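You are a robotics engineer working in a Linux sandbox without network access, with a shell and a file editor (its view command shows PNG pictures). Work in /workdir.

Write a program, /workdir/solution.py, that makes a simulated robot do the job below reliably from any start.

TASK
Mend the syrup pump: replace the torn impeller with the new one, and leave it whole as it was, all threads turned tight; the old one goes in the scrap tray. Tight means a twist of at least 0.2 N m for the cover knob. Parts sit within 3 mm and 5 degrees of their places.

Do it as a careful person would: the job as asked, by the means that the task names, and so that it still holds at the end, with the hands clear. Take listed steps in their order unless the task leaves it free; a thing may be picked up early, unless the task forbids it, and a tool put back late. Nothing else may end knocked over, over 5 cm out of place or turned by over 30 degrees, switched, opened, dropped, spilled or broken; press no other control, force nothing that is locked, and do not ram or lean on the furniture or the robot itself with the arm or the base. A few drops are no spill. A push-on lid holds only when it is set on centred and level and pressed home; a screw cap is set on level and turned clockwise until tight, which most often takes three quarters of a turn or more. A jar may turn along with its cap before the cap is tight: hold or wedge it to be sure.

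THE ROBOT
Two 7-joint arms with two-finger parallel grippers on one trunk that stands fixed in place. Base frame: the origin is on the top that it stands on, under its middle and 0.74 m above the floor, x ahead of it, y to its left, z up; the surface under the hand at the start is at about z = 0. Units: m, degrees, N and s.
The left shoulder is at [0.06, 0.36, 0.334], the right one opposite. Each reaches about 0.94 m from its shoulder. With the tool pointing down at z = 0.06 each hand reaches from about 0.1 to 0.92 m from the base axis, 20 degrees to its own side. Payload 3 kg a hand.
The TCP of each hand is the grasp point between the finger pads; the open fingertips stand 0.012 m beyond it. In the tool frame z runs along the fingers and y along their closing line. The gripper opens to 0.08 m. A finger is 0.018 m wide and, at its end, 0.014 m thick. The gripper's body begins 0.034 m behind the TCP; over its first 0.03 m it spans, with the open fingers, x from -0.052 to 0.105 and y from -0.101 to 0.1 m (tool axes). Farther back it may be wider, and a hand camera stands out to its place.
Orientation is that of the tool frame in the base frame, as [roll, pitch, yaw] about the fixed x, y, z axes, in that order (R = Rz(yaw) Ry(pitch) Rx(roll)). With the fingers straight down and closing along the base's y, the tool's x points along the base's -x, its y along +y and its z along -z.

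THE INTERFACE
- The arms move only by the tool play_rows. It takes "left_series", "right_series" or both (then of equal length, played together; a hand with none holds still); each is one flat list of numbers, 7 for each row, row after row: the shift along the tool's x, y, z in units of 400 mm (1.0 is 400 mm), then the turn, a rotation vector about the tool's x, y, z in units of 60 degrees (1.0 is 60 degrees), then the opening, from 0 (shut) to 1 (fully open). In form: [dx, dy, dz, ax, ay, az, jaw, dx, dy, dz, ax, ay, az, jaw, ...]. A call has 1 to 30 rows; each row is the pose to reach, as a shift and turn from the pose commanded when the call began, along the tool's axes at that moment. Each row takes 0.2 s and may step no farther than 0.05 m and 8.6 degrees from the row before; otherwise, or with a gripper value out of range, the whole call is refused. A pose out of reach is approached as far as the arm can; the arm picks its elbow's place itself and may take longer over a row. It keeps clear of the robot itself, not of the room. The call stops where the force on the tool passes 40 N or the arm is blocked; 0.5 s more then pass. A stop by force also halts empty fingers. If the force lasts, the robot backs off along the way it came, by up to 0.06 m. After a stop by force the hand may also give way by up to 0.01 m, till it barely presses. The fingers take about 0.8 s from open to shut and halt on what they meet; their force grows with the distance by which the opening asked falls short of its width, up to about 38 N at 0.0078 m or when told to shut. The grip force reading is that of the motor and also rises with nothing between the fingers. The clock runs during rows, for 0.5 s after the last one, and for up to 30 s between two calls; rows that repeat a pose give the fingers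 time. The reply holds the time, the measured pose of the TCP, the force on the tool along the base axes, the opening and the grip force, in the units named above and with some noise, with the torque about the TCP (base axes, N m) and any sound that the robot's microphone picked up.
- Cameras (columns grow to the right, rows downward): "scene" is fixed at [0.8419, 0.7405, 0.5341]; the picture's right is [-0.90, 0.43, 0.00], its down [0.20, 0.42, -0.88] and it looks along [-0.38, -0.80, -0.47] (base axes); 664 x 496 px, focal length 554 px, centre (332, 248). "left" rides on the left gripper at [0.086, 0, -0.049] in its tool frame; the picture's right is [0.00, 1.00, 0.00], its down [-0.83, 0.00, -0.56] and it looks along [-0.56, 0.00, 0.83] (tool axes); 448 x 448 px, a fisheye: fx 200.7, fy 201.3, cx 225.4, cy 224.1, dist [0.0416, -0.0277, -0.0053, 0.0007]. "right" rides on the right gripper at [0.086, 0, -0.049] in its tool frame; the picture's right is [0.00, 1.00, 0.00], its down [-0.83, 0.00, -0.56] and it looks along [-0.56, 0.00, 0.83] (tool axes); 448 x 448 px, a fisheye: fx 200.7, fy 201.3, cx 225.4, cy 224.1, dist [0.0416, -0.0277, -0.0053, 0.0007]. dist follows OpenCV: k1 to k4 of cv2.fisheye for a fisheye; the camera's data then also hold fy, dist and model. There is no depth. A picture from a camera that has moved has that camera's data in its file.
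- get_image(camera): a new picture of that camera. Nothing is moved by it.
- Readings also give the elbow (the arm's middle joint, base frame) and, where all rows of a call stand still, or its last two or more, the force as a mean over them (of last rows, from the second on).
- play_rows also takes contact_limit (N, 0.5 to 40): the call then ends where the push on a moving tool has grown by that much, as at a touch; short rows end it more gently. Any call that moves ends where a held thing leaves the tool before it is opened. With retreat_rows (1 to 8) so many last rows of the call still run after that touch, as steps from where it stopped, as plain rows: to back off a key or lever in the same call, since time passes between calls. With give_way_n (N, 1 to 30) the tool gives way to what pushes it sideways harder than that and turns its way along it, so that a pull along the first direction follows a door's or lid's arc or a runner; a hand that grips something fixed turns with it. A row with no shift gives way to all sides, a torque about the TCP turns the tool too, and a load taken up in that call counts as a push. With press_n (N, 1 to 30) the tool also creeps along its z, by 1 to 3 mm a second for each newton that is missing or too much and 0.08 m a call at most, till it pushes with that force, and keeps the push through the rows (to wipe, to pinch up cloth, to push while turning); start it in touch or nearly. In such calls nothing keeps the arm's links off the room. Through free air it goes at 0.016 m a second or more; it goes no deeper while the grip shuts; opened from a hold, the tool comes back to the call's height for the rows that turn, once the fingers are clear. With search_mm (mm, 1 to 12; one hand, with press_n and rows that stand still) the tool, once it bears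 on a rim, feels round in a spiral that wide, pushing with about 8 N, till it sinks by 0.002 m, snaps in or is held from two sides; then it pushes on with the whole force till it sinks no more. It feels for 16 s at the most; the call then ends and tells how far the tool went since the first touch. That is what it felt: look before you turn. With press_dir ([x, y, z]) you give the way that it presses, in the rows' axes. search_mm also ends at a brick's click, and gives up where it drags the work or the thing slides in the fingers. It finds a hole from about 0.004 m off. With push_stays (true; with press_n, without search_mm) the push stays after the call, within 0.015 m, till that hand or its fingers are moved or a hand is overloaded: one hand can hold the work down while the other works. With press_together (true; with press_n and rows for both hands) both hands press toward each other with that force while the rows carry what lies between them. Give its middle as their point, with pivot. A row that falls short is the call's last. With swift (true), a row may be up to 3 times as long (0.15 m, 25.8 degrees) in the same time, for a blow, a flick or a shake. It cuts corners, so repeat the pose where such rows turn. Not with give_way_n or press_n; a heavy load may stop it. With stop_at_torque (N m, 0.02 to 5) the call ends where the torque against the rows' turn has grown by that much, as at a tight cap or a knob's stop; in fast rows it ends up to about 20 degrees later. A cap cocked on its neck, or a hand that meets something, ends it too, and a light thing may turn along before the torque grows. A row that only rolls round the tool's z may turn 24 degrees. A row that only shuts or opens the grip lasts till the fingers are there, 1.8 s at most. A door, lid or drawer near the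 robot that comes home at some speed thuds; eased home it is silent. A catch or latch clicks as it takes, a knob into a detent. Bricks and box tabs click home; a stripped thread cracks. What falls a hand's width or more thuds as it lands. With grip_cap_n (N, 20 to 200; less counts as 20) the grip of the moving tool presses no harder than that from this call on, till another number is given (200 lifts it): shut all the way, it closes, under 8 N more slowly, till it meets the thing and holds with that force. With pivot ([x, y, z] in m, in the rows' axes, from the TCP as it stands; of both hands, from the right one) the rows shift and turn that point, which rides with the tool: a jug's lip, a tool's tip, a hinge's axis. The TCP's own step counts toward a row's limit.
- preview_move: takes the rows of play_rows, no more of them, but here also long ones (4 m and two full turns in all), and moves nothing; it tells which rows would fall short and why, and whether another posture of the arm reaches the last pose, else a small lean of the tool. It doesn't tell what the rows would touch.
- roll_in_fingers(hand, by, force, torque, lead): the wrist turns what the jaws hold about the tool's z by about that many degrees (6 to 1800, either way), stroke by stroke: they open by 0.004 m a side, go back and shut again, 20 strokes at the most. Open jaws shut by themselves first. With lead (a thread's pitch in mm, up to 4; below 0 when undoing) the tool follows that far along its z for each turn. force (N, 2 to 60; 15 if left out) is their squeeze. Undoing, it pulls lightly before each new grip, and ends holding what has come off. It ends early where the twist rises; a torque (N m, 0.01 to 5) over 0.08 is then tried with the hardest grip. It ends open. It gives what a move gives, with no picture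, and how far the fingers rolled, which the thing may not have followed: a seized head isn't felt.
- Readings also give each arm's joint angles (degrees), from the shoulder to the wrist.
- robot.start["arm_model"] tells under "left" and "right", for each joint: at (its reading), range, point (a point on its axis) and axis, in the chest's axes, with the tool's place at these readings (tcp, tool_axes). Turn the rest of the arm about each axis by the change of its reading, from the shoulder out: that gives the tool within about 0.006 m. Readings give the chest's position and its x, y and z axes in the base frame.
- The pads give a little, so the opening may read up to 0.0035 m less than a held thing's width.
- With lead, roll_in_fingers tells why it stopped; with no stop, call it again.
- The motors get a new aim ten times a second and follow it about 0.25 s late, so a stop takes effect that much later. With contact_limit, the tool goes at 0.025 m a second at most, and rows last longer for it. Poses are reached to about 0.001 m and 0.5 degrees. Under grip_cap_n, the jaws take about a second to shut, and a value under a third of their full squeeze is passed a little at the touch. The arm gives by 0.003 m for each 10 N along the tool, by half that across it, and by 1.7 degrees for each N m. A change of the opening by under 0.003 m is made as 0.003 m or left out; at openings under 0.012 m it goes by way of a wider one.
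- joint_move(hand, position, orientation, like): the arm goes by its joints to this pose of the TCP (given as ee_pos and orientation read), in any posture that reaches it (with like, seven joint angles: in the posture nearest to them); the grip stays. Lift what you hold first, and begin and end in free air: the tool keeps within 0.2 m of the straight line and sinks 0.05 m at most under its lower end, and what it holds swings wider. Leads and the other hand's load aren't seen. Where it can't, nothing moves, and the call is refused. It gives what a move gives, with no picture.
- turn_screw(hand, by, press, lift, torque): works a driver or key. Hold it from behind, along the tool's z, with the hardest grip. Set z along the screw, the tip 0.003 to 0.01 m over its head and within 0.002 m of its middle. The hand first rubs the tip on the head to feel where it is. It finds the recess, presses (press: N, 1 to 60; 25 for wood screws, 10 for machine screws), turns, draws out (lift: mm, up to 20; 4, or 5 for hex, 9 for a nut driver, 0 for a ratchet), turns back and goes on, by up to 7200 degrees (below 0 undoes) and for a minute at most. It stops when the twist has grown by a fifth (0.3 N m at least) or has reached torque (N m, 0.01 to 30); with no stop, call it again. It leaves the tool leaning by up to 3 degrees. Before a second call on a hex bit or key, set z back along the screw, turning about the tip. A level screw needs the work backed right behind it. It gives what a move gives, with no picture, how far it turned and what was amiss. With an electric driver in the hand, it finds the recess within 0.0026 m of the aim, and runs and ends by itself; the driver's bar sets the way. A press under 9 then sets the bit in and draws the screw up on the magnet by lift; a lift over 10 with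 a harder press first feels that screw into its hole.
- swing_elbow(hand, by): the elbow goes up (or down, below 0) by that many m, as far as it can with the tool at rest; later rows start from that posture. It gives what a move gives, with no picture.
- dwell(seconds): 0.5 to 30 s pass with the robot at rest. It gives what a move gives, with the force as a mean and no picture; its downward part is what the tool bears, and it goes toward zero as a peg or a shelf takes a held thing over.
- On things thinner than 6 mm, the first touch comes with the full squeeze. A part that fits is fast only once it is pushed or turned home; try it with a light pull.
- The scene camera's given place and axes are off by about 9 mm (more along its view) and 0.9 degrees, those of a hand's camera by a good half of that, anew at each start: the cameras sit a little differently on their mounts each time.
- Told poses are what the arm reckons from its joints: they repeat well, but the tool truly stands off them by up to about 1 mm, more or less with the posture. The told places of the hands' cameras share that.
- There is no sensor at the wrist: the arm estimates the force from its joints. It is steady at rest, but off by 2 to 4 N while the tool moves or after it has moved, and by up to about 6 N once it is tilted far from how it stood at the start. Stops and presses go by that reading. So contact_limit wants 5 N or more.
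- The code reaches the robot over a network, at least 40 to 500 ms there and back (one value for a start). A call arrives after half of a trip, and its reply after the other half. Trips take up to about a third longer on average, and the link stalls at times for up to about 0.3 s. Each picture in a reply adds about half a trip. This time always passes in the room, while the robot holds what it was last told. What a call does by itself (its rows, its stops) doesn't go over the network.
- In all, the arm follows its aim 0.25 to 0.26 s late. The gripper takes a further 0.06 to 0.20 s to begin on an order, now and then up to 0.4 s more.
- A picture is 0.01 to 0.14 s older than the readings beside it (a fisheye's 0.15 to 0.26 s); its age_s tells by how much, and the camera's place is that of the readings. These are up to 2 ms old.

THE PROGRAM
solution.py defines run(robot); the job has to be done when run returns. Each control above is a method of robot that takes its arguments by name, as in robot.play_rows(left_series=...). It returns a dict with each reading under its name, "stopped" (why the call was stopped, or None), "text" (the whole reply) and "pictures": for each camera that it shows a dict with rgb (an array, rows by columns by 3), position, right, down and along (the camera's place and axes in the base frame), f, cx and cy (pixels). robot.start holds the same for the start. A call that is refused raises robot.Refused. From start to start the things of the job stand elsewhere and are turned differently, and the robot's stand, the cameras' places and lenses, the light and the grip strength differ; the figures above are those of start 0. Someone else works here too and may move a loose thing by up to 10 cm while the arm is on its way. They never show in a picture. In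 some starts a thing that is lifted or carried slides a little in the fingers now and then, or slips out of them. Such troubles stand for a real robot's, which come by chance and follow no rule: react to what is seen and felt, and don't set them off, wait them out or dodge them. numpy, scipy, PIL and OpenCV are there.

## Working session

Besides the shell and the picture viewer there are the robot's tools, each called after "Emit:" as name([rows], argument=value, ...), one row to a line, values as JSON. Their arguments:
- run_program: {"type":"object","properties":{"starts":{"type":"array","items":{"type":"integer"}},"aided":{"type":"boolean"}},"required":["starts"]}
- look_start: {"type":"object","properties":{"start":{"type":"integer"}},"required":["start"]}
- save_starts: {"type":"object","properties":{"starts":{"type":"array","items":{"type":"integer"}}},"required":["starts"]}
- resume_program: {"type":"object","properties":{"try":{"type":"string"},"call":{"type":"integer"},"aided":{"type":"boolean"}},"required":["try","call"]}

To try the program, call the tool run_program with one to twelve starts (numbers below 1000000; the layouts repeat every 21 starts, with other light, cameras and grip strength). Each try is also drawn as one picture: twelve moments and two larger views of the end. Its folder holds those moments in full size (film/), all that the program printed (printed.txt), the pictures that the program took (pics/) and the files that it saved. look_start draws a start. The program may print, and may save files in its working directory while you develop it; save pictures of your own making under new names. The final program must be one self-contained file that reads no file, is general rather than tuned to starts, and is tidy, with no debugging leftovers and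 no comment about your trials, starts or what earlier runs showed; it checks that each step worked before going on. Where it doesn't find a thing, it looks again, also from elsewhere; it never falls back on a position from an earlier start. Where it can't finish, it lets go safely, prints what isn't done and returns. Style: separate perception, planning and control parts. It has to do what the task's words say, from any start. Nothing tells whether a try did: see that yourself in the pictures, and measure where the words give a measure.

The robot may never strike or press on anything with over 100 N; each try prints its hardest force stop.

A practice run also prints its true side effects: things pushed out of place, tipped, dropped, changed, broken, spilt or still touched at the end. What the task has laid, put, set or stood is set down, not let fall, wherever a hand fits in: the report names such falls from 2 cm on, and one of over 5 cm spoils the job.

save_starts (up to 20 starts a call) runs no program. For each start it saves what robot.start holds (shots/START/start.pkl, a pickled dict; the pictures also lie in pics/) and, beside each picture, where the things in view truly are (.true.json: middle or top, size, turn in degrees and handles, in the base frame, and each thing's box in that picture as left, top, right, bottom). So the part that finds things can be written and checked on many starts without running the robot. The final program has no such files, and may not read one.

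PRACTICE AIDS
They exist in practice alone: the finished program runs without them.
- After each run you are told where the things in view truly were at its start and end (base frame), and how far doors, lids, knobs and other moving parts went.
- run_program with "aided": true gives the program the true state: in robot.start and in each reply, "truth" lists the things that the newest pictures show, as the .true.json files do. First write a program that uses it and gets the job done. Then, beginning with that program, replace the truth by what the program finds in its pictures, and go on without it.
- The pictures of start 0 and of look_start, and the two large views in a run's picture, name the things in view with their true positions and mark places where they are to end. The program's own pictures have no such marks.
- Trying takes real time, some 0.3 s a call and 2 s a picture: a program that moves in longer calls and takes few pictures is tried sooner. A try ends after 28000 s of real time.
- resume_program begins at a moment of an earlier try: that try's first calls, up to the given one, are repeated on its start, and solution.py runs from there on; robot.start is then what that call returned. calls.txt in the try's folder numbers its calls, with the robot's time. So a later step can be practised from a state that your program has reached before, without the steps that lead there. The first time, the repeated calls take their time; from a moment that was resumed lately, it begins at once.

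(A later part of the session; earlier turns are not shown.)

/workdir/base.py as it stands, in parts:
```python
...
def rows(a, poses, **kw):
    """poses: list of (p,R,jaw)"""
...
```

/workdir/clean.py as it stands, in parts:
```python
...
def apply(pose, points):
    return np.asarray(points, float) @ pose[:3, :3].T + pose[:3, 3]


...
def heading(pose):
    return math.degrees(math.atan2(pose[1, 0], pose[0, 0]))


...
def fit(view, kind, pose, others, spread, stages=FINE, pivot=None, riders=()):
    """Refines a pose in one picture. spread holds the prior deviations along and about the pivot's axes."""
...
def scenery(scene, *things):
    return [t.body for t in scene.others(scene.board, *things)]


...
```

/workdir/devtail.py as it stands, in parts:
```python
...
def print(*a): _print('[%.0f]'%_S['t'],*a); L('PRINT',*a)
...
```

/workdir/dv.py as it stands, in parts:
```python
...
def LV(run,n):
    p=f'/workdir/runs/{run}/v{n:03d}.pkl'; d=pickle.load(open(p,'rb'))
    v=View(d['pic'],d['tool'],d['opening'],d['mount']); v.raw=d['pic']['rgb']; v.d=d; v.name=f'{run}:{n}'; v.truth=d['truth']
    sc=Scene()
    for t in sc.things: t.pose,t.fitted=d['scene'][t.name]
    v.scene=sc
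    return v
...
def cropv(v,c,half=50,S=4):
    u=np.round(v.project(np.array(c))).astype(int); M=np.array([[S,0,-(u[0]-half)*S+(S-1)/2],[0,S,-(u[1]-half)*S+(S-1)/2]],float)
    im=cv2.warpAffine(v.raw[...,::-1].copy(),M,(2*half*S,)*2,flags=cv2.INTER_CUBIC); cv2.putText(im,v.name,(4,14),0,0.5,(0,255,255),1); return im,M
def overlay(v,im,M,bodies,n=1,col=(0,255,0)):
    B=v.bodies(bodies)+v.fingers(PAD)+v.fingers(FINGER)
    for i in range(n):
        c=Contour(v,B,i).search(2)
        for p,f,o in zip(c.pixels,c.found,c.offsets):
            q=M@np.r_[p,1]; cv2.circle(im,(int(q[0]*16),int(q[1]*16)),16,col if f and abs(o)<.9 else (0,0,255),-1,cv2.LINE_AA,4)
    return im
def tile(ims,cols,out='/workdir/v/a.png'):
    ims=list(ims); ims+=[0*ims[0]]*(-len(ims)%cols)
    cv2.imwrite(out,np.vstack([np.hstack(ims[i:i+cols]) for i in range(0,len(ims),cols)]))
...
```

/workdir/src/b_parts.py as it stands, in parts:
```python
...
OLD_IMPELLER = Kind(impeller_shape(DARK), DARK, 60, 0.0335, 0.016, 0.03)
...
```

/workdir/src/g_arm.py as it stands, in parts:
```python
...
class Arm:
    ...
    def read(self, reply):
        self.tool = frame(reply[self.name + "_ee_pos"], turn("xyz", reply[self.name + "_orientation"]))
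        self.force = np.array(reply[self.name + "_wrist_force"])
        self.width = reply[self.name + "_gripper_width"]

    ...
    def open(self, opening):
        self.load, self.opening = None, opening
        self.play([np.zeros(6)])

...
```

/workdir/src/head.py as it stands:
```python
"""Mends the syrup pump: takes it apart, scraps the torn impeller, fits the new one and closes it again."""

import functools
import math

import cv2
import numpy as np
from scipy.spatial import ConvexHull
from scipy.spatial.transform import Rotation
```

Emit:
run_program(starts=[18,7,8,11,12,9,20,31,46,61], aided=true)

```text
start 18: the program ran to its end; ended at 454 s after 263 calls; force stops 1, the hardest at 64 N; side effects: none; picture: runs/015_start18/film.png
truly, at the start (base frame, m): new impeller middle [0.384, 0.044, 0.026], turned 156.0 degrees; wear plate middle [0.525, -0.03, 0.096], turned 90.0 degrees; pump cover middle [0.525, -0.03, 0.113], turned 90.0 degrees; cover knob middle [0.525, -0.076, 0.124], turned 90.0 degrees; cover knob middle [0.525, 0.016, 0.124], turned 90.0 degrees; scrap tray top [0.535, 0.25, 0.012], turned 90.0 degrees; syrup pump middle [0.525, -0.03, 0.062], turned 90.0 degrees; tape dispenser middle [0.55, 0.6, 0.196], turned -90.0 degrees; syrup pump board middle [0.535, -0.03, 0.008], turned 90.0 degrees; scrap tray middle [0.535, 0.25, 0.02], turned 90.0 degrees; stapler arm middle [0.34, 0.609, 0.201], turned to -0.0 degrees (shut 0.0, open 9.0); stapler middle [0.34, 0.61, 0.176], turned -100.0 degrees
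truly, at the end (base frame, m): new impeller middle [0.524, -0.03, 0.091], turned -90.0 degrees; wear plate middle [0.525, -0.03, 0.096], turned 90.0 degrees; pump cover middle [0.623, -0.212, 0.028], turned 90.0 degrees; cover knob middle [0.454, -0.19, 0.024], turned -148.0 degrees; cover knob middle [0.495, -0.15, 0.024], turned -151.0 degrees; torn impeller middle [0.535, 0.248, 0.03], turned 93.0 degrees; scrap tray top [0.535, 0.25, 0.012], turned 90.0 degrees; tape dispenser middle [0.55, 0.6, 0.196], turned -90.0 degrees; stapler arm middle [0.34, 0.609, 0.201], turned to -0.0 degrees (shut 0.0, open 9.0); stapler middle [0.34, 0.61, 0.176], turned -100.0 degrees; scrap tray middle [0.535, 0.25, 0.02], turned 90.0 degrees; cheesecloth middle [0.27, -0.459, 0.028], its own corners [[0.286, -0.44, 0.009], [0.327, -0.351, 0.005], [0.294, -0.523, 0.03], [0.23, -0.607, 0.001]], 21% lying open
truly, parts that move: stapler arm turns from 0 (shut) to 9 (open) degrees: -0 at the start, -0 to -0 on the way, -0 at the end
[416] the cover slipped out of the fingers; trying again
[433] the right hand could not reach its place; trying again
[436] the right hand could not reach its place; trying again
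[439] the right hand could not reach its place; trying again
[442] the right hand could not reach its place; trying again
[445] the right hand could not reach its place
[447] gave up on the cover
[454] Not done: putting back the cover, putting back the left knob, putting back the right knob

start 7: the program ran to its end; ended at 488 s after 244 calls; force stops 0; side effects: none; picture: runs/015_start7/film.png
truly, at the start (base frame, m): new impeller middle [0.371, -0.074, 0.026], turned 159.0 degrees; wear plate middle [0.475, -0.03, 0.096], turned 90.0 degrees; pump cover middle [0.475, -0.03, 0.113], turned 90.0 degrees; cover knob middle [0.475, -0.076, 0.124], turned 90.0 degrees; cover knob middle [0.475, 0.016, 0.124], turned 90.0 degrees; scrap tray top [0.485, 0.25, 0.012], turned 90.0 degrees; scrap tray middle [0.485, 0.25, 0.02], turned 90.0 degrees; tape dispenser middle [0.5, 0.6, 0.196], turned -90.0 degrees; stapler arm middle [0.29, 0.609, 0.201], turned to -0.0 degrees (shut 0.0, open 9.0); stapler middle [0.29, 0.61, 0.176], turned -100.0 degrees
truly, at the end (base frame, m): new impeller middle [0.371, -0.074, 0.026], turned 159.0 degrees; wear plate middle [0.485, -0.229, 0.019], turned 90.0 degrees; pump cover middle [0.585, -0.229, 0.028], turned 90.0 degrees; cover knob middle [0.405, -0.189, 0.024], turned -149.0 degrees; cover knob middle [0.365, -0.149, 0.024], turned -73.0 degrees; torn impeller middle [0.475, -0.03, 0.09], turned 90.0 degrees; scrap tray top [0.485, 0.25, 0.012], turned 90.0 degrees; tape dispenser middle [0.5, 0.6, 0.196], turned -90.0 degrees; stapler arm middle [0.29, 0.609, 0.201], turned to -0.0 degrees (shut 0.0, open 9.0); stapler middle [0.29, 0.61, 0.176], turned -100.0 degrees; scrap tray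 middle [0.485, 0.25, 0.02], turned 90.0 degrees; cheesecloth middle [0.22, -0.459, 0.028], its own corners [[0.236, -0.44, 0.009], [0.277, -0.351, 0.005], [0.244, -0.523, 0.03], [0.18, -0.607, 0.001]], 21% lying open
truly, parts that move: stapler arm turns from 0 (shut) to 9 (open) degrees: -0 at the start, -0 to -0 on the way, -0 at the end
[361] the torn impeller was not found; trying again
[384] the torn impeller was not found; trying again
[407] the torn impeller was not found; trying again
[431] the torn impeller was not found; trying again
[455] the torn impeller was not found; trying again
[479] the torn impeller was not found
[484] gave up on the torn impeller
[488] Not done: scrapping the torn impeller, fitting the new impeller, putting back the wear plate, putting back the cover, putting back the left knob, putting back the right knob

start 8: the program ran to its end; ended at 754 s after 350 calls; force stops 0; side effects: none; picture: runs/015_start8/film.png
truly, at the start (base frame, m): new impeller middle [0.403, 0.097, 0.026], turned -2.0 degrees; wear plate middle [0.475, -0.03, 0.096], turned 90.0 degrees; pump cover middle [0.475, -0.03, 0.113], turned 90.0 degrees; cover knob middle [0.475, -0.076, 0.124], turned 90.0 degrees; cover knob middle [0.475, 0.016, 0.124], turned 90.0 degrees; scrap tray top [0.485, 0.25, 0.012], turned 90.0 degrees; tape dispenser middle [0.5, 0.6, 0.196], turned -90.0 degrees; scrap tray middle [0.485, 0.25, 0.02], turned 90.0 degrees; syrup pump middle [0.475, -0.03, 0.062], turned 90.0 degrees; syrup pump board middle [0.485, -0.03, 0.008], turned 90.0 degrees
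truly, at the end (base frame, m): new impeller middle [0.475, -0.03, 0.09], turned -30.0 degrees; wear plate middle [0.475, -0.03, 0.096], turned 90.0 degrees; pump cover middle [0.474, -0.03, 0.113], turned 90.0 degrees; cover knob middle [0.474, -0.076, 0.124], turned -9.0 degrees; cover knob middle [0.474, 0.016, 0.124], turned -70.0 degrees; torn impeller middle [0.484, 0.249, 0.03], turned 91.0 degrees; scrap tray top [0.485, 0.25, 0.012], turned 90.0 degrees; tape dispenser middle [0.5, 0.6, 0.196], turned -90.0 degrees; scrap tray middle [0.485, 0.25, 0.02], turned 90.0 degrees; cheesecloth middle [0.22, -0.459, 0.028], its own corners [[0.236, -0.44, 0.009], [0.277, -0.351, 0.005], [0.244, -0.523, 0.03], [0.18, -0.607, 0.001]], 21% lying open
[754] The pump is mended.

start 11: the program ran to its end; ended at 482 s after 243 calls; force stops 0; side effects: none; picture: runs/015_start11/film.png
truly, at the start (base frame, m): new impeller middle [0.385, -0.026, 0.026], turned -88.0 degrees; wear plate middle [0.475, -0.03, 0.096], turned 90.0 degrees; pump cover middle [0.475, -0.03, 0.113], turned 90.0 degrees; cover knob middle [0.475, -0.076, 0.124], turned 90.0 degrees; cover knob middle [0.475, 0.016, 0.124], turned 90.0 degrees; scrap tray top [0.485, 0.25, 0.012], turned 90.0 degrees; scrap tray middle [0.485, 0.25, 0.02], turned 90.0 degrees; syrup pump middle [0.475, -0.03, 0.062], turned 90.0 degrees; tape dispenser middle [0.5, 0.6, 0.196], turned -90.0 degrees; syrup pump board middle [0.485, -0.03, 0.008], turned 90.0 degrees
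truly, at the end (base frame, m): new impeller middle [0.385, -0.026, 0.026], turned -88.0 degrees; wear plate middle [0.485, -0.23, 0.019], turned 90.0 degrees; pump cover middle [0.585, -0.23, 0.028], turned 90.0 degrees; cover knob middle [0.405, -0.191, 0.024], turned -150.0 degrees; cover knob middle [0.365, -0.15, 0.024], turned -91.0 degrees; torn impeller middle [0.475, -0.03, 0.09], turned 90.0 degrees; scrap tray top [0.485, 0.25, 0.012], turned 90.0 degrees; tape dispenser middle [0.5, 0.6, 0.196], turned -90.0 degrees; scrap tray middle [0.485, 0.25, 0.02], turned 90.0 degrees; cheesecloth middle [0.22, -0.459, 0.028], its own corners [[0.236, -0.44, 0.009], [0.277, -0.351, 0.005], [0.244, -0.523, 0.03], [0.18, -0.607, 0.001]], 21% lying open; syrup pump middle [0.475, -0.03, 0.062], turned 90.0 degrees
[357] the torn impeller was not found; trying again
[380] the torn impeller was not found; trying again
[403] the torn impeller was not found; trying again
[426] the torn impeller was not found; trying again
[450] the torn impeller was not found; trying again
[474] the torn impeller was not found
[478] gave up on the torn impeller
[482] Not done: scrapping the torn impeller, fitting the new impeller, putting back the wear plate, putting back the cover, putting back the left knob, putting back the right knob

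start 12: the program ran to its end; ended at 790 s after 351 calls; force stops 0; side effects: none; picture: runs/015_start12/film.png
truly, at the start (base frame, m): new impeller middle [0.617, 0.013, 0.026], turned 90.0 degrees; wear plate middle [0.525, -0.03, 0.096], turned 90.0 degrees; pump cover middle [0.525, -0.03, 0.113], turned 90.0 degrees; cover knob middle [0.525, -0.076, 0.124], turned 90.0 degrees; cover knob middle [0.525, 0.016, 0.124], turned 90.0 degrees; scrap tray top [0.535, 0.25, 0.012], turned 90.0 degrees; scrap tray middle [0.535, 0.25, 0.02], turned 90.0 degrees; syrup pump middle [0.525, -0.03, 0.062], turned 90.0 degrees; syrup pump leaflet middle [0.235, -0.055, 0.133], turned 93.0 degrees; syrup pump board middle [0.535, -0.03, 0.008], turned 90.0 degrees
truly, at the end (base frame, m): new impeller middle [0.525, -0.029, 0.09], turned -30.0 degrees; wear plate middle [0.525, -0.03, 0.096], turned 90.0 degrees; pump cover middle [0.525, -0.029, 0.113], turned 90.0 degrees; cover knob middle [0.525, -0.076, 0.124], turned -11.0 degrees; cover knob middle [0.525, 0.016, 0.124], turned -66.0 degrees; torn impeller middle [0.535, 0.248, 0.03], turned 91.0 degrees; scrap tray top [0.535, 0.25, 0.012], turned 90.0 degrees; tape dispenser middle [0.55, 0.6, 0.196], turned -90.0 degrees; stapler arm middle [0.34, 0.609, 0.201], turned to -0.0 degrees (shut 0.0, open 9.0); stapler middle [0.34, 0.61, 0.176], turned -100.0 degrees; scrap tray middle [0.535, 0.25, 0.02], turned 90.0 degrees; cheesecloth middle [0.27, -0.459, 0.028], its own corners [[0.286, -0.44, 0.009], [0.327, -0.351, 0.005], [0.294, -0.523, 0.03], [0.23, -0.607, 0.001]], 21% lying open
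truly, parts that move: stapler arm turns from 0 (shut) to 9 (open) degrees: -0 at the start, -0 to -0 on the way, -0 at the end
[790] The pump is mended.

start 9: the program ran to its end; ended at 733 s after 373 calls; force stops 0; side effects: none; picture: runs/015_start9/film.png
truly, at the start (base frame, m): new impeller middle [0.423, 0.132, 0.026], turned -52.0 degrees; wear plate middle [0.525, 0.02, 0.096], turned 90.0 degrees; pump cover middle [0.525, 0.02, 0.113], turned 90.0 degrees; cover knob middle [0.525, -0.026, 0.124], turned 90.0 degrees; cover knob middle [0.525, 0.066, 0.124], turned 90.0 degrees; scrap tray top [0.48, 0.266, 0.012], turned -85.0 degrees; scrap tray middle [0.48, 0.266, 0.02], turned -85.0 degrees; stapler arm middle [0.34, 0.659, 0.201], turned to -0.0 degrees (shut 0.0, open 9.0); stapler middle [0.34, 0.66, 0.176], turned -100.0 degrees; tape dispenser middle [0.55, 0.65, 0.196], turned -90.0 degrees; syrup pump middle [0.525, 0.02, 0.062], turned 90.0 degrees; syrup pump board middle [0.535, 0.02, 0.008], turned 90.0 degrees
truly, at the end (base frame, m): new impeller middle [0.526, 0.02, 0.09], turned 91.0 degrees; wear plate middle [0.527, 0.02, 0.096], turned 90.0 degrees; pump cover middle [0.527, 0.02, 0.113], turned 90.0 degrees; cover knob middle [0.526, -0.026, 0.124], turned -19.0 degrees; cover knob middle [0.526, 0.066, 0.124], turned -72.0 degrees; torn impeller middle [0.48, 0.265, 0.03], turned 89.0 degrees; scrap tray top [0.481, 0.266, 0.012], turned -86.0 degrees; tape dispenser middle [0.55, 0.65, 0.196], turned -90.0 degrees; scrap tray middle [0.481, 0.266, 0.02], turned -86.0 degrees; stapler arm middle [0.34, 0.659, 0.201], turned to -0.0 degrees (shut 0.0, open 9.0); stapler middle [0.34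, 0.66, 0.176], turned -100.0 degrees; cheesecloth middle [0.27, -0.409, 0.028], its own corners [[0.286, -0.39, 0.009], [0.327, -0.301, 0.005], [0.294, -0.473, 0.03], [0.23, -0.557, 0.001]], 21% lying open
truly, parts that move: stapler arm turns from 0 (shut) to 9 (open) degrees: -0 at the start, -0 to -0 on the way, -0 at the end
[400] the new impeller does not go onto the shaft; trying again
[733] The pump is mended.

start 20: the program ran to its end; ended at 653 s after 339 calls; force stops 0; side effects: none; picture: runs/015_start20/film.png
truly, at the start (base frame, m): new impeller middle [0.524, 0.198, 0.026], turned -127.0 degrees; wear plate middle [0.525, 0.02, 0.096], turned 90.0 degrees; pump cover middle [0.525, 0.02, 0.113], turned 90.0 degrees; cover knob middle [0.525, -0.026, 0.124], turned 90.0 degrees; cover knob middle [0.525, 0.066, 0.124], turned 90.0 degrees; scrap tray top [0.535, 0.3, 0.012], turned 90.0 degrees; scrap tray middle [0.535, 0.3, 0.02], turned 90.0 degrees; syrup pump middle [0.525, 0.02, 0.062], turned 90.0 degrees; tape dispenser middle [0.55, 0.65, 0.196], turned -90.0 degrees; syrup pump board middle [0.535, 0.02, 0.008], turned 90.0 degrees; stapler arm middle [0.34, 0.659, 0.201], turned to -0.0 degrees (shut 0.0, open 9.0); stapler middle [0.34, 0.66, 0.176], turned -100.0 degrees; syrup pump leaflet middle [0.229, -0.007, 0.133], turned 97.0 degrees
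truly, at the end (base frame, m): new impeller middle [0.524, 0.021, 0.09], turned -89.0 degrees; wear plate middle [0.524, 0.021, 0.096], turned 90.0 degrees; pump cover middle [0.523, 0.022, 0.113], turned 90.0 degrees; cover knob middle [0.523, -0.025, 0.124], turned -10.0 degrees; cover knob middle [0.523, 0.067, 0.124], turned -60.0 degrees; torn impeller middle [0.535, 0.298, 0.03], turned 92.0 degrees; scrap tray top [0.535, 0.3, 0.012], turned 90.0 degrees; tape dispenser middle [0.55, 0.65, 0.196], turned -90.0 degrees; scrap tray middle [0.535, 0.3, 0.02], turned 90.0 degrees; stapler arm middle [0.34, 0.659, 0.201], turned to -0.0 degrees (shut 0.0, open 9.0); stapler middle [0.34, 0.66, 0.176], turned -100.0 degrees; cheesecloth middle [0.27, -0.409, 0.028], its own corners [[0.286, -0.39, 0.009], [0.327, -0.301, 0.005], [0.294, -0.473, 0.03], [0.23, -0.557, 0.001]], 21% lying open
truly, parts that move: stapler arm turns from 0 (shut) to 9 (open) degrees: -0 at the start, -0 to -0 on the way, -0 at the end
[653] The pump is mended.

start 31: the program ran to its end; ended at 802 s after 392 calls; force stops 0; side effects: none; picture: runs/015_start31/film.png
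truly, at the start (base frame, m): new impeller middle [0.424, -0.019, 0.026], turned 164.0 degrees; wear plate middle [0.525, 0.02, 0.096], turned 90.0 degrees; pump cover middle [0.525, 0.02, 0.113], turned 90.0 degrees; cover knob middle [0.525, -0.026, 0.124], turned 90.0 degrees; cover knob middle [0.525, 0.066, 0.124], turned 90.0 degrees; scrap tray top [0.535, 0.3, 0.012], turned 90.0 degrees; scrap tray middle [0.535, 0.3, 0.02], turned 90.0 degrees; syrup pump middle [0.525, 0.02, 0.062], turned 90.0 degrees; tape dispenser middle [0.55, 0.65, 0.196], turned -90.0 degrees; syrup pump board middle [0.535, 0.02, 0.008], turned 90.0 degrees; stapler arm middle [0.34, 0.659, 0.201], turned to -0.0 degrees (shut 0.0, open 9.0); stapler middle [0.34, 0.66, 0.176], turned -100.0 degrees
truly, at the end (base frame, m): new impeller middle [0.525, 0.02, 0.091], turned 150.0 degrees; wear plate middle [0.526, 0.02, 0.096], turned 90.0 degrees; pump cover middle [0.526, 0.02, 0.113], turned 90.0 degrees; cover knob middle [0.525, -0.026, 0.124], turned -73.0 degrees; cover knob middle [0.525, 0.066, 0.124], turned -68.0 degrees; torn impeller middle [0.539, 0.302, 0.03], turned 90.0 degrees; scrap tray top [0.535, 0.3, 0.012], turned 90.0 degrees; tape dispenser middle [0.55, 0.65, 0.196], turned -90.0 degrees; scrap tray middle [0.535, 0.3, 0.02], turned 90.0 degrees; stapler arm middle [0.34, 0.659, 0.201], turned to -0.0 degrees (shut 0.0, open 9.0); stapler middle [0.34, 0.66, 0.176], turned -100.0 degrees; cheesecloth middle [0.27, -0.409, 0.028], its own corners [[0.286, -0.39, 0.009], [0.327, -0.301, 0.005], [0.294, -0.473, 0.03], [0.23, -0.557, 0.001]], 21% lying open
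truly, parts that move: stapler arm turns from 0 (shut) to 9 (open) degrees: -0 at the start, -0 to -0 on the way, -0 at the end
[265] the cover slipped out of the fingers; trying again
[435] the wear plate slipped out of the fingers; trying again
[549] the left knob had shifted in the fingers; trying again
[802] The pump is mended.

start 46: the program ran to its end; ended at 733 s after 356 calls; force stops 0; side effects: none; picture: runs/015_start46/film.png
truly, at the start (base frame, m): new impeller middle [0.397, 0.07, 0.026], turned -118.0 degrees; wear plate middle [0.525, 0.02, 0.096], turned 90.0 degrees; pump cover middle [0.525, 0.02, 0.113], turned 90.0 degrees; cover knob middle [0.525, -0.026, 0.124], turned 90.0 degrees; cover knob middle [0.525, 0.066, 0.124], turned 90.0 degrees; scrap tray top [0.535, 0.3, 0.012], turned 90.0 degrees; syrup pump middle [0.525, 0.02, 0.062], turned 90.0 degrees; syrup pump board middle [0.535, 0.02, 0.008], turned 90.0 degrees; scrap tray middle [0.535, 0.3, 0.02], turned 90.0 degrees; stapler arm middle [0.34, 0.659, 0.201], turned to -0.0 degrees (shut 0.0, open 9.0); syrup pump leaflet middle [0.203, 0.07, 0.133], turned 91.0 degrees; stapler middle [0.34, 0.66, 0.176], turned -100.0 degrees; tape dispenser middle [0.55, 0.65, 0.196], turned -90.0 degrees
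truly, at the end (base frame, m): new impeller middle [0.524, 0.02, 0.09], turned -30.0 degrees; wear plate middle [0.524, 0.02, 0.096], turned 90.0 degrees; pump cover middle [0.524, 0.02, 0.113], turned 90.0 degrees; cover knob middle [0.524, -0.026, 0.124], turned -6.0 degrees; cover knob middle [0.524, 0.066, 0.124], turned -63.0 degrees; torn impeller middle [0.535, 0.299, 0.03], turned 90.0 degrees; scrap tray top [0.535, 0.3, 0.012], turned 90.0 degrees; scrap tray middle [0.535, 0.3, 0.02], turned 90.0 degrees; cheesecloth middle [0.27, -0.409, 0.028], its own corners [[0.286, -0.39, 0.009], [0.327, -0.301, 0.005], [0.294, -0.473, 0.03], [0.23, -0.557, 0.001]], 21% lying open
truly, parts that move: stapler arm turns from 0 (shut) to 9 (open) degrees: -0 at the start, -0 to -0 on the way, -0 at the end
[733] The pump is mended.

start 61: the program ran to its end; ended at 821 s after 358 calls; force stops 0; side effects: none; picture: runs/015_start61/film.png
truly, at the start (base frame, m): new impeller middle [0.517, 0.085, 0.026], turned -33.0 degrees; wear plate middle [0.475, -0.03, 0.096], turned 90.0 degrees; pump cover middle [0.475, -0.03, 0.113], turned 90.0 degrees; cover knob middle [0.475, -0.076, 0.124], turned 90.0 degrees; cover knob middle [0.475, 0.016, 0.124], turned 90.0 degrees; scrap tray top [0.485, 0.25, 0.012], turned 90.0 degrees; scrap tray middle [0.485, 0.25, 0.02], turned 90.0 degrees; tape dispenser middle [0.5, 0.6, 0.196], turned -90.0 degrees; syrup pump middle [0.475, -0.03, 0.062], turned 90.0 degrees; syrup pump board middle [0.485, -0.03, 0.008], turned 90.0 degrees; stapler middle [0.29, 0.61, 0.176], turned -100.0 degrees
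truly, at the end (base frame, m): new impeller middle [0.475, -0.03, 0.09], turned -30.0 degrees; wear plate middle [0.475, -0.029, 0.096], turned 90.0 degrees; pump cover middle [0.475, -0.029, 0.113], turned 90.0 degrees; cover knob middle [0.474, -0.076, 0.124], turned -9.0 degrees; cover knob middle [0.475, 0.016, 0.124], turned -70.0 degrees; torn impeller middle [0.485, 0.249, 0.03], turned 88.0 degrees; scrap tray top [0.485, 0.25, 0.012], turned 90.0 degrees; tape dispenser middle [0.5, 0.6, 0.196], turned -90.0 degrees; scrap tray middle [0.485, 0.25, 0.02], turned 90.0 degrees; cheesecloth middle [0.22, -0.459, 0.028], its own corners [[0.236, -0.44, 0.009], [0.277, -0.351, 0.005], [0.244, -0.523, 0.03], [0.18, -0.607, 0.001]], 21% lying open
[821] The pump is mended.
```

```bash
cd /workdir
cat > lg.sh <<'E'
#!/bin/bash
# lg.sh run start pattern before after
grep -v "LOOK v[0-9]*$" runs/$1_start$2/log.txt | sed 's/stopped in row [0-9]* ([a-z]* hand): the force on the tool/STOP/; s/changed by as much as was asked/touch/; s/; the commanded pose is now the measured one//; s/(the readings are from after the stop)//; s/Tz [-0-9.]* //; s/rows[0-9]* //; s/contact_limit/cl/; s/grip_cap_n/cap/; s/truetilt/tt/; s/^ *//' | grep -m${6:-1} -B$4 -A$5 -E "$3" | cut -c1-190
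E
chmod +x lg.sh; ./lg.sh 015 18 "slipped" 7 22; echo; ./lg.sh 015 7 "FETCH left torn" 0 7;  echo; ./lg.sh 015 11 "FETCH left torn" 0 5; echo; ./lg.sh 015 31 "slipped" 4 9 2
```

```text
find_near v025 cover e0.84 c1.00 s1.00 (634.5 -231.1 15.0 y89.8 l0.0) ERR [-0.5, -0.1, -0.0] yaw -0.2 tt 0 0.1s
#231 408.6 r  (634.4 -231.4 78.0 y89.6 t-0.3) F [-0.4, -1.2, 1.0] w 0.0502 0.2  
#232 411.1 r {'cl': 14} (634.2 -230.7 38.2 y89.6 t-0.3) F [-1.6, -1.8, 1.2] w 0.0502 0.1  
#233 412.8 r {'cap': 200} (634.1 -230.8 38.2 y89.6 t-0.3) F [-1.7, -1.8, 1.1] w 0.0319 38.9  
#234 414.3 r  (633.9 -230.8 53.5 y89.6 t-0.3) F [-1.4, -1.1, -4.7] w 0.0319 39.1  
SLIDE_ON right cover
#235 416.5 r  (607.7 -181.9 153.7 y89.5 t-0.5) F [-1.6, -2.2, -0.1] w 0.0 30.3 stopped in row 9 (right hand): the held thing left the tool heard: thud
PRINT the cover slipped out of the fingers; trying again
RECOVER right cover
#236 417.7 r  (607.9 -182.2 153.4 y89.4 t-0.6) F [-1.4, -2.3, -0.1] w 0.05 0.0  
#237 419.1 r  (607.6 -181.5 183.8 y89.4 t-0.6) F [-1.4, -1.5, -0.3] w 0.05 0.1  
FETCH right cover
find_anywhere v026 cover e0.46 c1.00 s1.00 (445.6 507.4 -0.0 y168.5 l0.0) ERR [-177.4, 719.4, -15.0] yaw 78.5 tt 0 8.0s
#239 430.4 r  (509.4 236.8 157.5 y137.7 t-0.4) F [-0.9, -2.3, 0.5] w 0.05 0.1  right hand out of reach, approached as far as the arm can: row 13 (row 13: the arm would meet the other arm; sh
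#240 432.4 r  (508.7 237.2 79.0 y137.6 t-0.4) F [-0.6, -0.9, 0.9] w 0.05 0.1  
#241 433.3 r  (505.3 254.2 79.0 y139.3 t0.0) F [0.3, -1.3, 0.1] w 0.05 0.0  right hand out of reach, approached as far as the arm can: row 1 (row 1: the arm would meet the other arm; short b
PRINT the right hand could not reach its place; trying again
RECOVER right cover
#242 434.1 r  (505.3 253.9 78.7 y139.3 t-0.1) F [0.2, -1.4, -0.3] w 0.05 0.0  
#243 434.8 r  (505.3 254.0 78.7 y139.3 t-0.1) F [0.2, -1.4, -0.3] w 0.05 0.0  right hand out of reach, approached as far as the arm can: row 1 (row 1: the arm would meet the other arm; short
FETCH right cover
#244 435.6 r  (505.3 254.0 78.7 y139.3 t-0.1) F [0.2, -1.4, -0.2] w 0.05 0.0  right hand out of reach, approached as far as the arm can: row 1 (row 1: the arm would meet the other arm; short
#245 436.3 r  (505.3 254.0 78.7 y139.3 t-0.1) F [0.2, -1.4, -0.3] w 0.05 0.1  right hand out of reach, approached as far as the arm can: row 1 (row 1: the arm would meet the other arm; short
PRINT the right hand could not reach its place; trying again
RECOVER right cover
#246 437.1 r  (505.3 254.0 78.7 y139.3 t-0.1) F [0.2, -1.4, -0.2] w 0.05 0.1  
#247 437.8 r  (505.3 254.0 78.7 y139.3 t-0.1) F [0.2, -1.4, -0.2] w 0.05 0.1  right hand out of reach, approached as far as the arm can: row 1 (row 1: the arm would meet the other arm; short
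FETCH right cover
#248 438.6 r  (505.3 254.0 78.7 y139.3 t-0.1) F [0.2, -1.5, -0.3] w 0.05 0.1  right hand out of reach, approached as far as the arm can: row 1 (row 1: the arm would meet the other arm; short
#249 439.4 r  (505.3 254.0 78.7 y139.3 t-0.1) F [0.2, -1.4, -0.3] w 0.05 0.1  right hand out of reach, approached as far as the arm can: row 1 (row 1: the arm would meet the other arm; short

FETCH left torn impeller
#175 341.0 l  (474.8 -30.1 145.5 y-60.2 t0.1) F [-0.1, -1.5, 1.2] w 0.03 0.1  
find_near v017 pump e0.81 c1.00 s0.98 (475.1 -30.8 8.1 y89.8 l0.0) ERR [0.1, -0.8, 0.1] yaw -0.2 tt 0 0.2s
find_on_seat v017 torn impeller NONE 0.3s
find_anywhere v018 torn impeller NONE 1.9s
#178 346.4 l  (579.4 20.1 300.3 y-0.1 t15.0) F [-0.5, -0.1, 2.4] w 0.03 0.0  
find_anywhere v019 torn impeller NONE 2.2s
#180 350.9 l  (579.8 220.3 300.6 y-0.1 t14.9) F [0.1, -1.2, 0.3] w 0.03 0.0  

FETCH left torn impeller
#174 336.3 l  (475.3 -30.0 146.0 y-59.9 t-0.2) F [1.2, 2.0, 1.4] w 0.0299 0.0  
find_near v017 pump e0.76 c1.00 s0.98 (475.2 -30.7 8.2 y89.8 l0.0) ERR [0.2, -0.7, 0.2] yaw -0.2 tt 0 0.2s
find_on_seat v017 torn impeller NONE 0.3s
find_anywhere v018 torn impeller NONE 2.1s
#177 341.9 l  (580.6 20.1 300.4 y0.0 t14.9) F [0.1, 2.3, 0.3] w 0.0299 0.0  

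#132 258.6 r {'cap': 200} (524.6 20.0 123.7 y89.4 t0.1) F [0.6, -1.1, 1.5] w 0.0317 41.5  
#133 261.8 r  (525.0 20.0 168.8 y89.4 t0.1) F [-0.5, -1.0, -4.4] w 0.0317 41.7  
LAY_DOWN right cover
#134 264.9 r  (634.2 -180.5 150.0 y89.4 t-0.0) F [0.1, -0.9, 0.6] w 0.0 29.7 stopped in row 14 (right hand): the held thing left the tool heard: thud
PRINT the cover slipped out of the fingers; trying again
RECOVER right cover
#135 266.1 r  (634.4 -180.8 150.0 y89.4 t0.1) F [0.1, -1.4, 0.6] w 0.0502 0.1  
#136 267.5 r  (634.4 -180.6 180.4 y89.4 t0.1) F [0.0, -0.6, -1.5] w 0.0502 0.0  
FETCH right cover
find_anywhere v010 cover e0.91 c1.00 s1.00 (632.8 -174.9 15.0 y89.9 l0.0) ERR [0.8, 0.1, -0.0] yaw -0.1 tt 0 8.7s
#138 278.7 r  (633.1 -175.4 77.7 y89.8 t0.1) F [0.4, -1.5, 0.5] w 0.0502 0.0  
find_near v011 cover e0.86 c1.00 s1.00 (632.3 -175.2 15.0 y89.8 l0.0) ERR [0.3, -0.2, -0.0] yaw -0.2 tt 0 0.0s
#140 279.9 r  (633.0 -175.4 77.8 y89.8 t0.1) F [0.4, -1.6, 0.5] w 0.0502 0.0  
#141 282.5 r {'cl': 14} (632.7 -174.7 37.8 y89.8 t0.1) F [1.2, -1.6, 0.5] w 0.0502 0.2  
--
#221 429.2 r  (534.3 -179.9 66.5 y89.9 t0.1) F [0.3, -2.4, 0.6] w 0.0742 0.0  
#222 431.8 r {'cl': 14} (534.5 -180.0 25.9 y90.0 t0.1) F [-0.1, -1.6, 2.0] w 0.0742 0.0  
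#223 433.5 r {'cap': 200} (534.4 -180.0 25.9 y90.0 t0.1) F [0.0, -1.8, 2.2] w 0.0571 41.5  
#224 435.3 r  (534.4 -180.1 41.6 y90.0 t0.1) F [0.5, -2.0, 0.9] w 0.0262 0.0 stopped in row 5 (right hand): the held thing left the tool 
PRINT the wear plate slipped out of the fingers; trying again
RECOVER right wear plate
#225 436.9 r  (534.4 -180.0 41.5 y90.0 t0.1) F [0.6, -1.7, 0.7] w 0.0739 0.0  
#226 438.2 r  (534.2 -180.2 71.7 y90.0 t0.1) F [0.4, -1.4, 1.5] w 0.0739 0.1  
FETCH right wear plate
find_anywhere v029 wear plate e0.51 c1.00 s0.91 (750.0 -53.3 -0.3 y71.6 l0.0) ERR [215.0, 124.7, -15.3] yaw -18.4 tt 0 8.1s
#228 451.1 r  (750.1 -53.6 51.1 y71.7 t0.1) F [0.5, -2.8, 1.0] w 0.0739 0.1  
find_near v030 wear plate NONE 0.0s
find_anywhere v030 wear plate NONE 8.3s
#230 463.1 r  (580.1 -20.1 299.8 y0.0 t15.0) F [0.2, -2.2, 1.0] w 0.0739 0.1  
```

```bash
cd /workdir && ./lg.sh 015 9 "does not go" 22 0; echo; for s in 18 31 9 8; do echo $s; grep -h HELD runs/015_start$s/log.txt | sed 's/.*HELD//' | tr '\n' ';' ; echo; done; grep -h "find_on_seat.*torn" runs/015_*/log.txt | cut -c6-120
```

```text
#195 366.6 l  (422.8 131.5 82.5 y-182.6 t0.0) F [-1.0, -0.9, -0.1] w 0.0342 0.2  
#196 369.2 l {'cl': 14} (423.0 131.8 41.9 y-182.6 t0.0) F [-2.1, -0.4, 1.4] w 0.0342 0.0  
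#197 370.2 l {'cap': 200} (422.9 131.7 41.9 y-182.6 t0.0) F [-2.3, -0.6, 1.0] w 0.0163 41.0  
#198 371.8 l  (422.9 131.7 57.1 y-182.6 t0.0) F [-0.2, -1.1, -1.1] w 0.0163 41.6  
PRESS_IN left new impeller
#199 376.8 l  (525.9 19.9 150.9 y-100.0 t-0.1) F [-1.4, 1.1, -0.7] w 0.0163 40.8  
#200 LOOK v021 HELD new impeller ERR [0.8, -0.1, -0.0] yaw -0.2 tt 0 tooltilt -0.1
find_near v021 pump e0.78 c1.00 s0.78 (525.3 20.2 8.0 y89.7 l0.0) ERR [0.3, 0.2, -0.0] yaw -0.3 tt 0 0.2s
find_in_hand v021 new impeller e0.63 c1.00 s0.77 (525.6 19.8 116.7 y118.7 l0.5) ERR [0.8, -0.1, -0.3] yaw -1.3 tt 0 0.7s change [-0.1 -0.1  0.3] lean 0.3
#201 378.8 l  (525.7 19.9 147.0 y-99.0 t0.2) F [-0.4, 0.5, 0.2] w 0.0163 40.9  
#202 381.1 l {'cl': 9} (525.1 20.0 128.7 y-99.4 t0.2) F [0.2, -1.5, 0.5] w 0.0163 41.3 STOP touch; the commanded pose now lies on the row's line, as far along as the tool got 
#203 384.4 l {'cl': 30} (525.5 19.3 115.0 y-97.8 t0.1) F [0.2, -1.8, -2.5] w 0.0179 41.1 STOP touch; the commanded pose now lies on the row's line, as far along as the tool got 
#204 387.0 l {'cl': 35} (525.2 19.2 114.5 y-98.4 t0.3) F [-1.1, -2.0, 1.8] w 0.0179 40.5 STOP touch; the commanded pose now lies on the row's line, as far along as the tool got 
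#205 390.2 l  (525.6 19.2 159.0 y-98.9 t0.5) F [-0.7, -0.5, -2.1] w 0.0163 41.2  
LAY_DOWN left new impeller
#206 394.8 l  (457.9 160.9 62.2 y-69.5 t0.6) F [0.7, -2.0, 0.8] w 0.0163 41.0  
#207 LOOK v022 HELD new impeller ERR [0.7, 0.0, 0.0] yaw -2.8 tt 1 tooltilt 0.6
find_in_hand v022 new impeller e0.64 c1.00 s0.77 (458.6 158.0 24.9 y150.8 l2.5) ERR [2.1, -3.6, -3.1] yaw -1.2 tt 1 0.5s change [-3.3  0.1  3.1] lean 1.9
#208 396.7 l  (454.5 164.8 57.2 y-70.5 t-1.9) F [0.9, -1.5, 0.4] w 0.0163 40.7  
#209 398.3 l {'cl': 9} (454.0 164.7 45.0 y-70.5 t-1.9) F [0.6, -1.9, 0.9] w 0.0163 41.3  
#210 399.3 l  (454.0 164.8 45.0 y-70.5 t-1.9) F [0.6, -1.9, 0.8] w 0.0346 0.0  
#211 400.5 l  (454.0 164.6 84.9 y-70.5 t-1.9) F [0.3, -2.0, -0.2] w 0.0346 0.1  
PRINT the new impeller does not go onto the shaft; trying again

18
 right knob ERR [0.3, 0.1, -0.0] yaw -3.1 truetilt 0 tooltilt 0.1; left knob ERR [-0.3, -0.7, 1.6] yaw 1.0 truetilt 0 tooltilt 0.2; cover ERR [0.2, 0.3, 4.6] yaw -2.2 truetilt 0 tooltilt 0.1; wear plate ERR [-0.3, -0.4, 1.0] yaw -0.1 truetilt 0 tooltilt 0.5; torn impeller ERR [-0.2, -0.3, 1.2] yaw 0.4 truetilt 1 tooltilt 0.2; new impeller ERR [-0.3, -0.9, -1.2] yaw -0.3 truetilt 1 tooltilt 0.2; wear plate ERR [-0.4, 0.1, -0.6] yaw -0.2 truetilt 0 tooltilt -0.3;
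31
 right knob ERR [0.4, 0.1, -0.6] yaw -2.0 truetilt 0 tooltilt -0.1; left knob ERR [0.2, 0.3, -0.4] yaw 1.0 truetilt 0 tooltilt -0.1; cover ERR [-0.0, -0.7, 0.3] yaw -0.2 truetilt 0 tooltilt 0.1; wear plate ERR [-0.0, -0.3, 2.0] yaw 3.0 truetilt 0 tooltilt 0.2; torn impeller ERR [-0.4, 1.8, 3.3] yaw -0.1 truetilt 1 tooltilt 0.1; torn impeller ERR [-1.4, 1.2, 3.3] yaw -0.1 truetilt 1 tooltilt 0.1; new impeller ERR [-0.3, 1.0, -0.1] yaw -0.6 truetilt 0 tooltilt 19.4; new impeller ERR [0.8, -0.1, -1.5] yaw 0.6 truetilt 2 tooltilt -0.0; new impeller ERR [0.7, -1.4, -1.8] yaw 0.5 truetilt 2 tooltilt -2.9; wear plate ERR [0.1, -0.1, -0.5] yaw 0.4 truetilt 1 tooltilt -0.2; cover ERR [-0.1, -0.3, -0.5] yaw -0.0 truetilt 0 tooltilt 0.1; left knob ERR [-0.1, -0.6, -0.0] yaw -12.4 truetilt 1 tooltilt -0.1; left knob ERR [0.7, -0.3, -0.5] yaw -12.5 truetilt 1 tooltilt -0.1; left knob ERR [-0.2, -0.1, -0.7] yaw 0.3 truetilt 0 tooltilt -0.1; right knob ERR [0.4, -0.3, -0.6] yaw -0.6 truetilt 1 tooltilt -0.3;
9
 right knob ERR [0.0, -0.4, 0.4] yaw -2.6 truetilt 0 tooltilt 0.4; left knob ERR [-0.2, -0.3, -0.0] yaw 1.3 truetilt 0 tooltilt -0.3; cover ERR [0.0, 0.8, 0.1] yaw 0.0 truetilt 0 tooltilt 0.3; wear plate ERR [-0.5, 0.4, 1.1] yaw 0.0 truetilt 0 tooltilt 0.3; torn impeller ERR [0.2, 0.1, 0.4] yaw 0.2 truetilt 1 tooltilt 0.2; new impeller ERR [0.8, -0.1, -0.0] yaw -0.2 truetilt 0 tooltilt -0.1; new impeller ERR [0.7, 0.0, 0.0] yaw -2.8 truetilt 1 tooltilt 0.6; new impeller ERR [0.6, -0.1, 0.4] yaw 0.7 truetilt 1 tooltilt -0.1; wear plate ERR [0.2, -0.5, -0.4] yaw -0.1 truetilt 0 tooltilt 0.3; cover ERR [-0.6, 0.3, -0.4] yaw 0.3 truetilt 0 tooltilt 0.5; left knob ERR [-0.6, 0.4, -0.5] yaw -0.3 truetilt 0 tooltilt -0.1; right knob ERR [-0.1, 0.4, 0.3] yaw 0.2 truetilt 0 tooltilt 0.1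;
8
 right knob ERR [-0.4, 0.5, -0.7] yaw -0.9 truetilt 0 tooltilt 0.3; left knob ERR [0.2, -0.1, 0.4] yaw -0.9 truetilt 0 tooltilt -0.1; cover ERR [0.2, -0.4, 0.7] yaw -0.0 truetilt 0 tooltilt -0.0; wear plate ERR [-0.3, -0.0, 2.7] yaw -1.3 truetilt 1 tooltilt 0.1; torn impeller ERR [-0.8, -0.2, 5.4] yaw -0.6 truetilt 0 tooltilt 0.3; new impeller ERR [-0.8, -0.8, -0.9] yaw -0.4 truetilt 2 tooltilt -0.3; wear plate ERR [-0.2, -0.1, -0.7] yaw -0.6 truetilt 1 tooltilt 0.0; cover ERR [-0.6, -0.4, -0.6] yaw -0.3 truetilt 0 tooltilt 0.3; left knob ERR [-0.1, -0.3, -0.2] yaw 0.4 truetilt 0 tooltilt -0.1; right knob ERR [-0.7, -0.4, -1.3] yaw -0.6 truetilt 1 tooltilt -0.2;
find_on_seat v017 torn impeller NONE 0.3s
find_on_seat v017 torn impeller e0.56 c0.88 s0.79 (525.6 -29.7 71.7 y120.9 l0.0) ERR [0.7, 0.3, -0.3] yaw 0.9 truet
find_on_seat v017 torn impeller e0.53 c1.00 s0.85 (524.7 -30.2 71.5 y119.8 l0.0) ERR [-0.3, -0.2, -0.5] yaw -0.2 tr
find_on_seat v017 torn impeller e0.68 c0.73 s0.85 (523.6 19.6 71.7 y119.3 l0.0) ERR [-1.4, -0.4, -0.3] yaw -0.7 tru
find_on_seat v019 torn impeller e0.60 c1.00 s0.85 (524.9 20.7 71.2 y119.7 l0.0) ERR [-0.1, 0.7, -0.8] yaw -0.3 true
find_on_seat v017 torn impeller e0.63 c1.00 s0.86 (525.3 19.4 71.8 y119.8 l0.0) ERR [0.2, -0.6, -0.2] yaw -0.2 true
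find_on_seat v017 torn impeller e0.59 c1.00 s0.83 (474.7 -30.3 71.6 y120.1 l0.0) ERR [-0.3, -0.3, -0.4] yaw 0.1 tru
find_on_seat v017 torn impeller NONE 0.3s
find_on_seat v017 torn impeller e0.69 c0.80 s0.85 (474.2 -30.5 71.4 y119.6 l0.0) ERR [-0.9, -0.5, -0.6] yaw -0.4 tr
find_on_seat v017 torn impeller e0.67 c0.90 s0.84 (525.4 20.2 71.6 y119.8 l0.0) ERR [0.4, 0.2, -0.4] yaw -0.2 truet
```

```bash
cd /workdir
rm -f v/a.png && python3 - <<'P'
exec(open('/workdir/dv.py').read())
ims=[];ims2=[]
for r,n in (('015_start7',17),('015_start11',17),('015_start18',17),('015_start8',17)):
    v=LV(r,n); sc=v.scene; pose=sc.pump.pose@sc.old.seat
    s=fit(v,OLD_IMPELLER,pose,scenery(sc,sc.old),(.0003,.0003,.003,.3,.3,10)); print(r,s.edges,s.colour,s.seen,heading(s.pose),s.pose[2,3])
    im,M=cropv(v,apply(pose,(0,0,.022)),40,4); ims2.append(np.clip(255*(im/255.)**0.6,0,255).astype(np.uint8)); ims.append(overlay(v,im,M,[(OLD_IMPELLER.shape,pose)]+scenery(sc,sc.old)))
tile(ims+ims2,4)
P
```

```text
015_start7 0.6630594239007053 0.6243271827697754 0.8447777388689579 119.41593197932426 0.072390763735928
015_start11 0.574186617492501 0.7866930961608887 0.8691374920651076 119.68218040562591 0.07278812039021058
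015_start18 0.5373543028301793 1.0 0.8481278366821001 120.24530819522623 0.07136621341074559
015_start8 0.6804024187330194 0.8040648301442465 0.8539080923016482 119.59850811166815 0.07142143464807212
```

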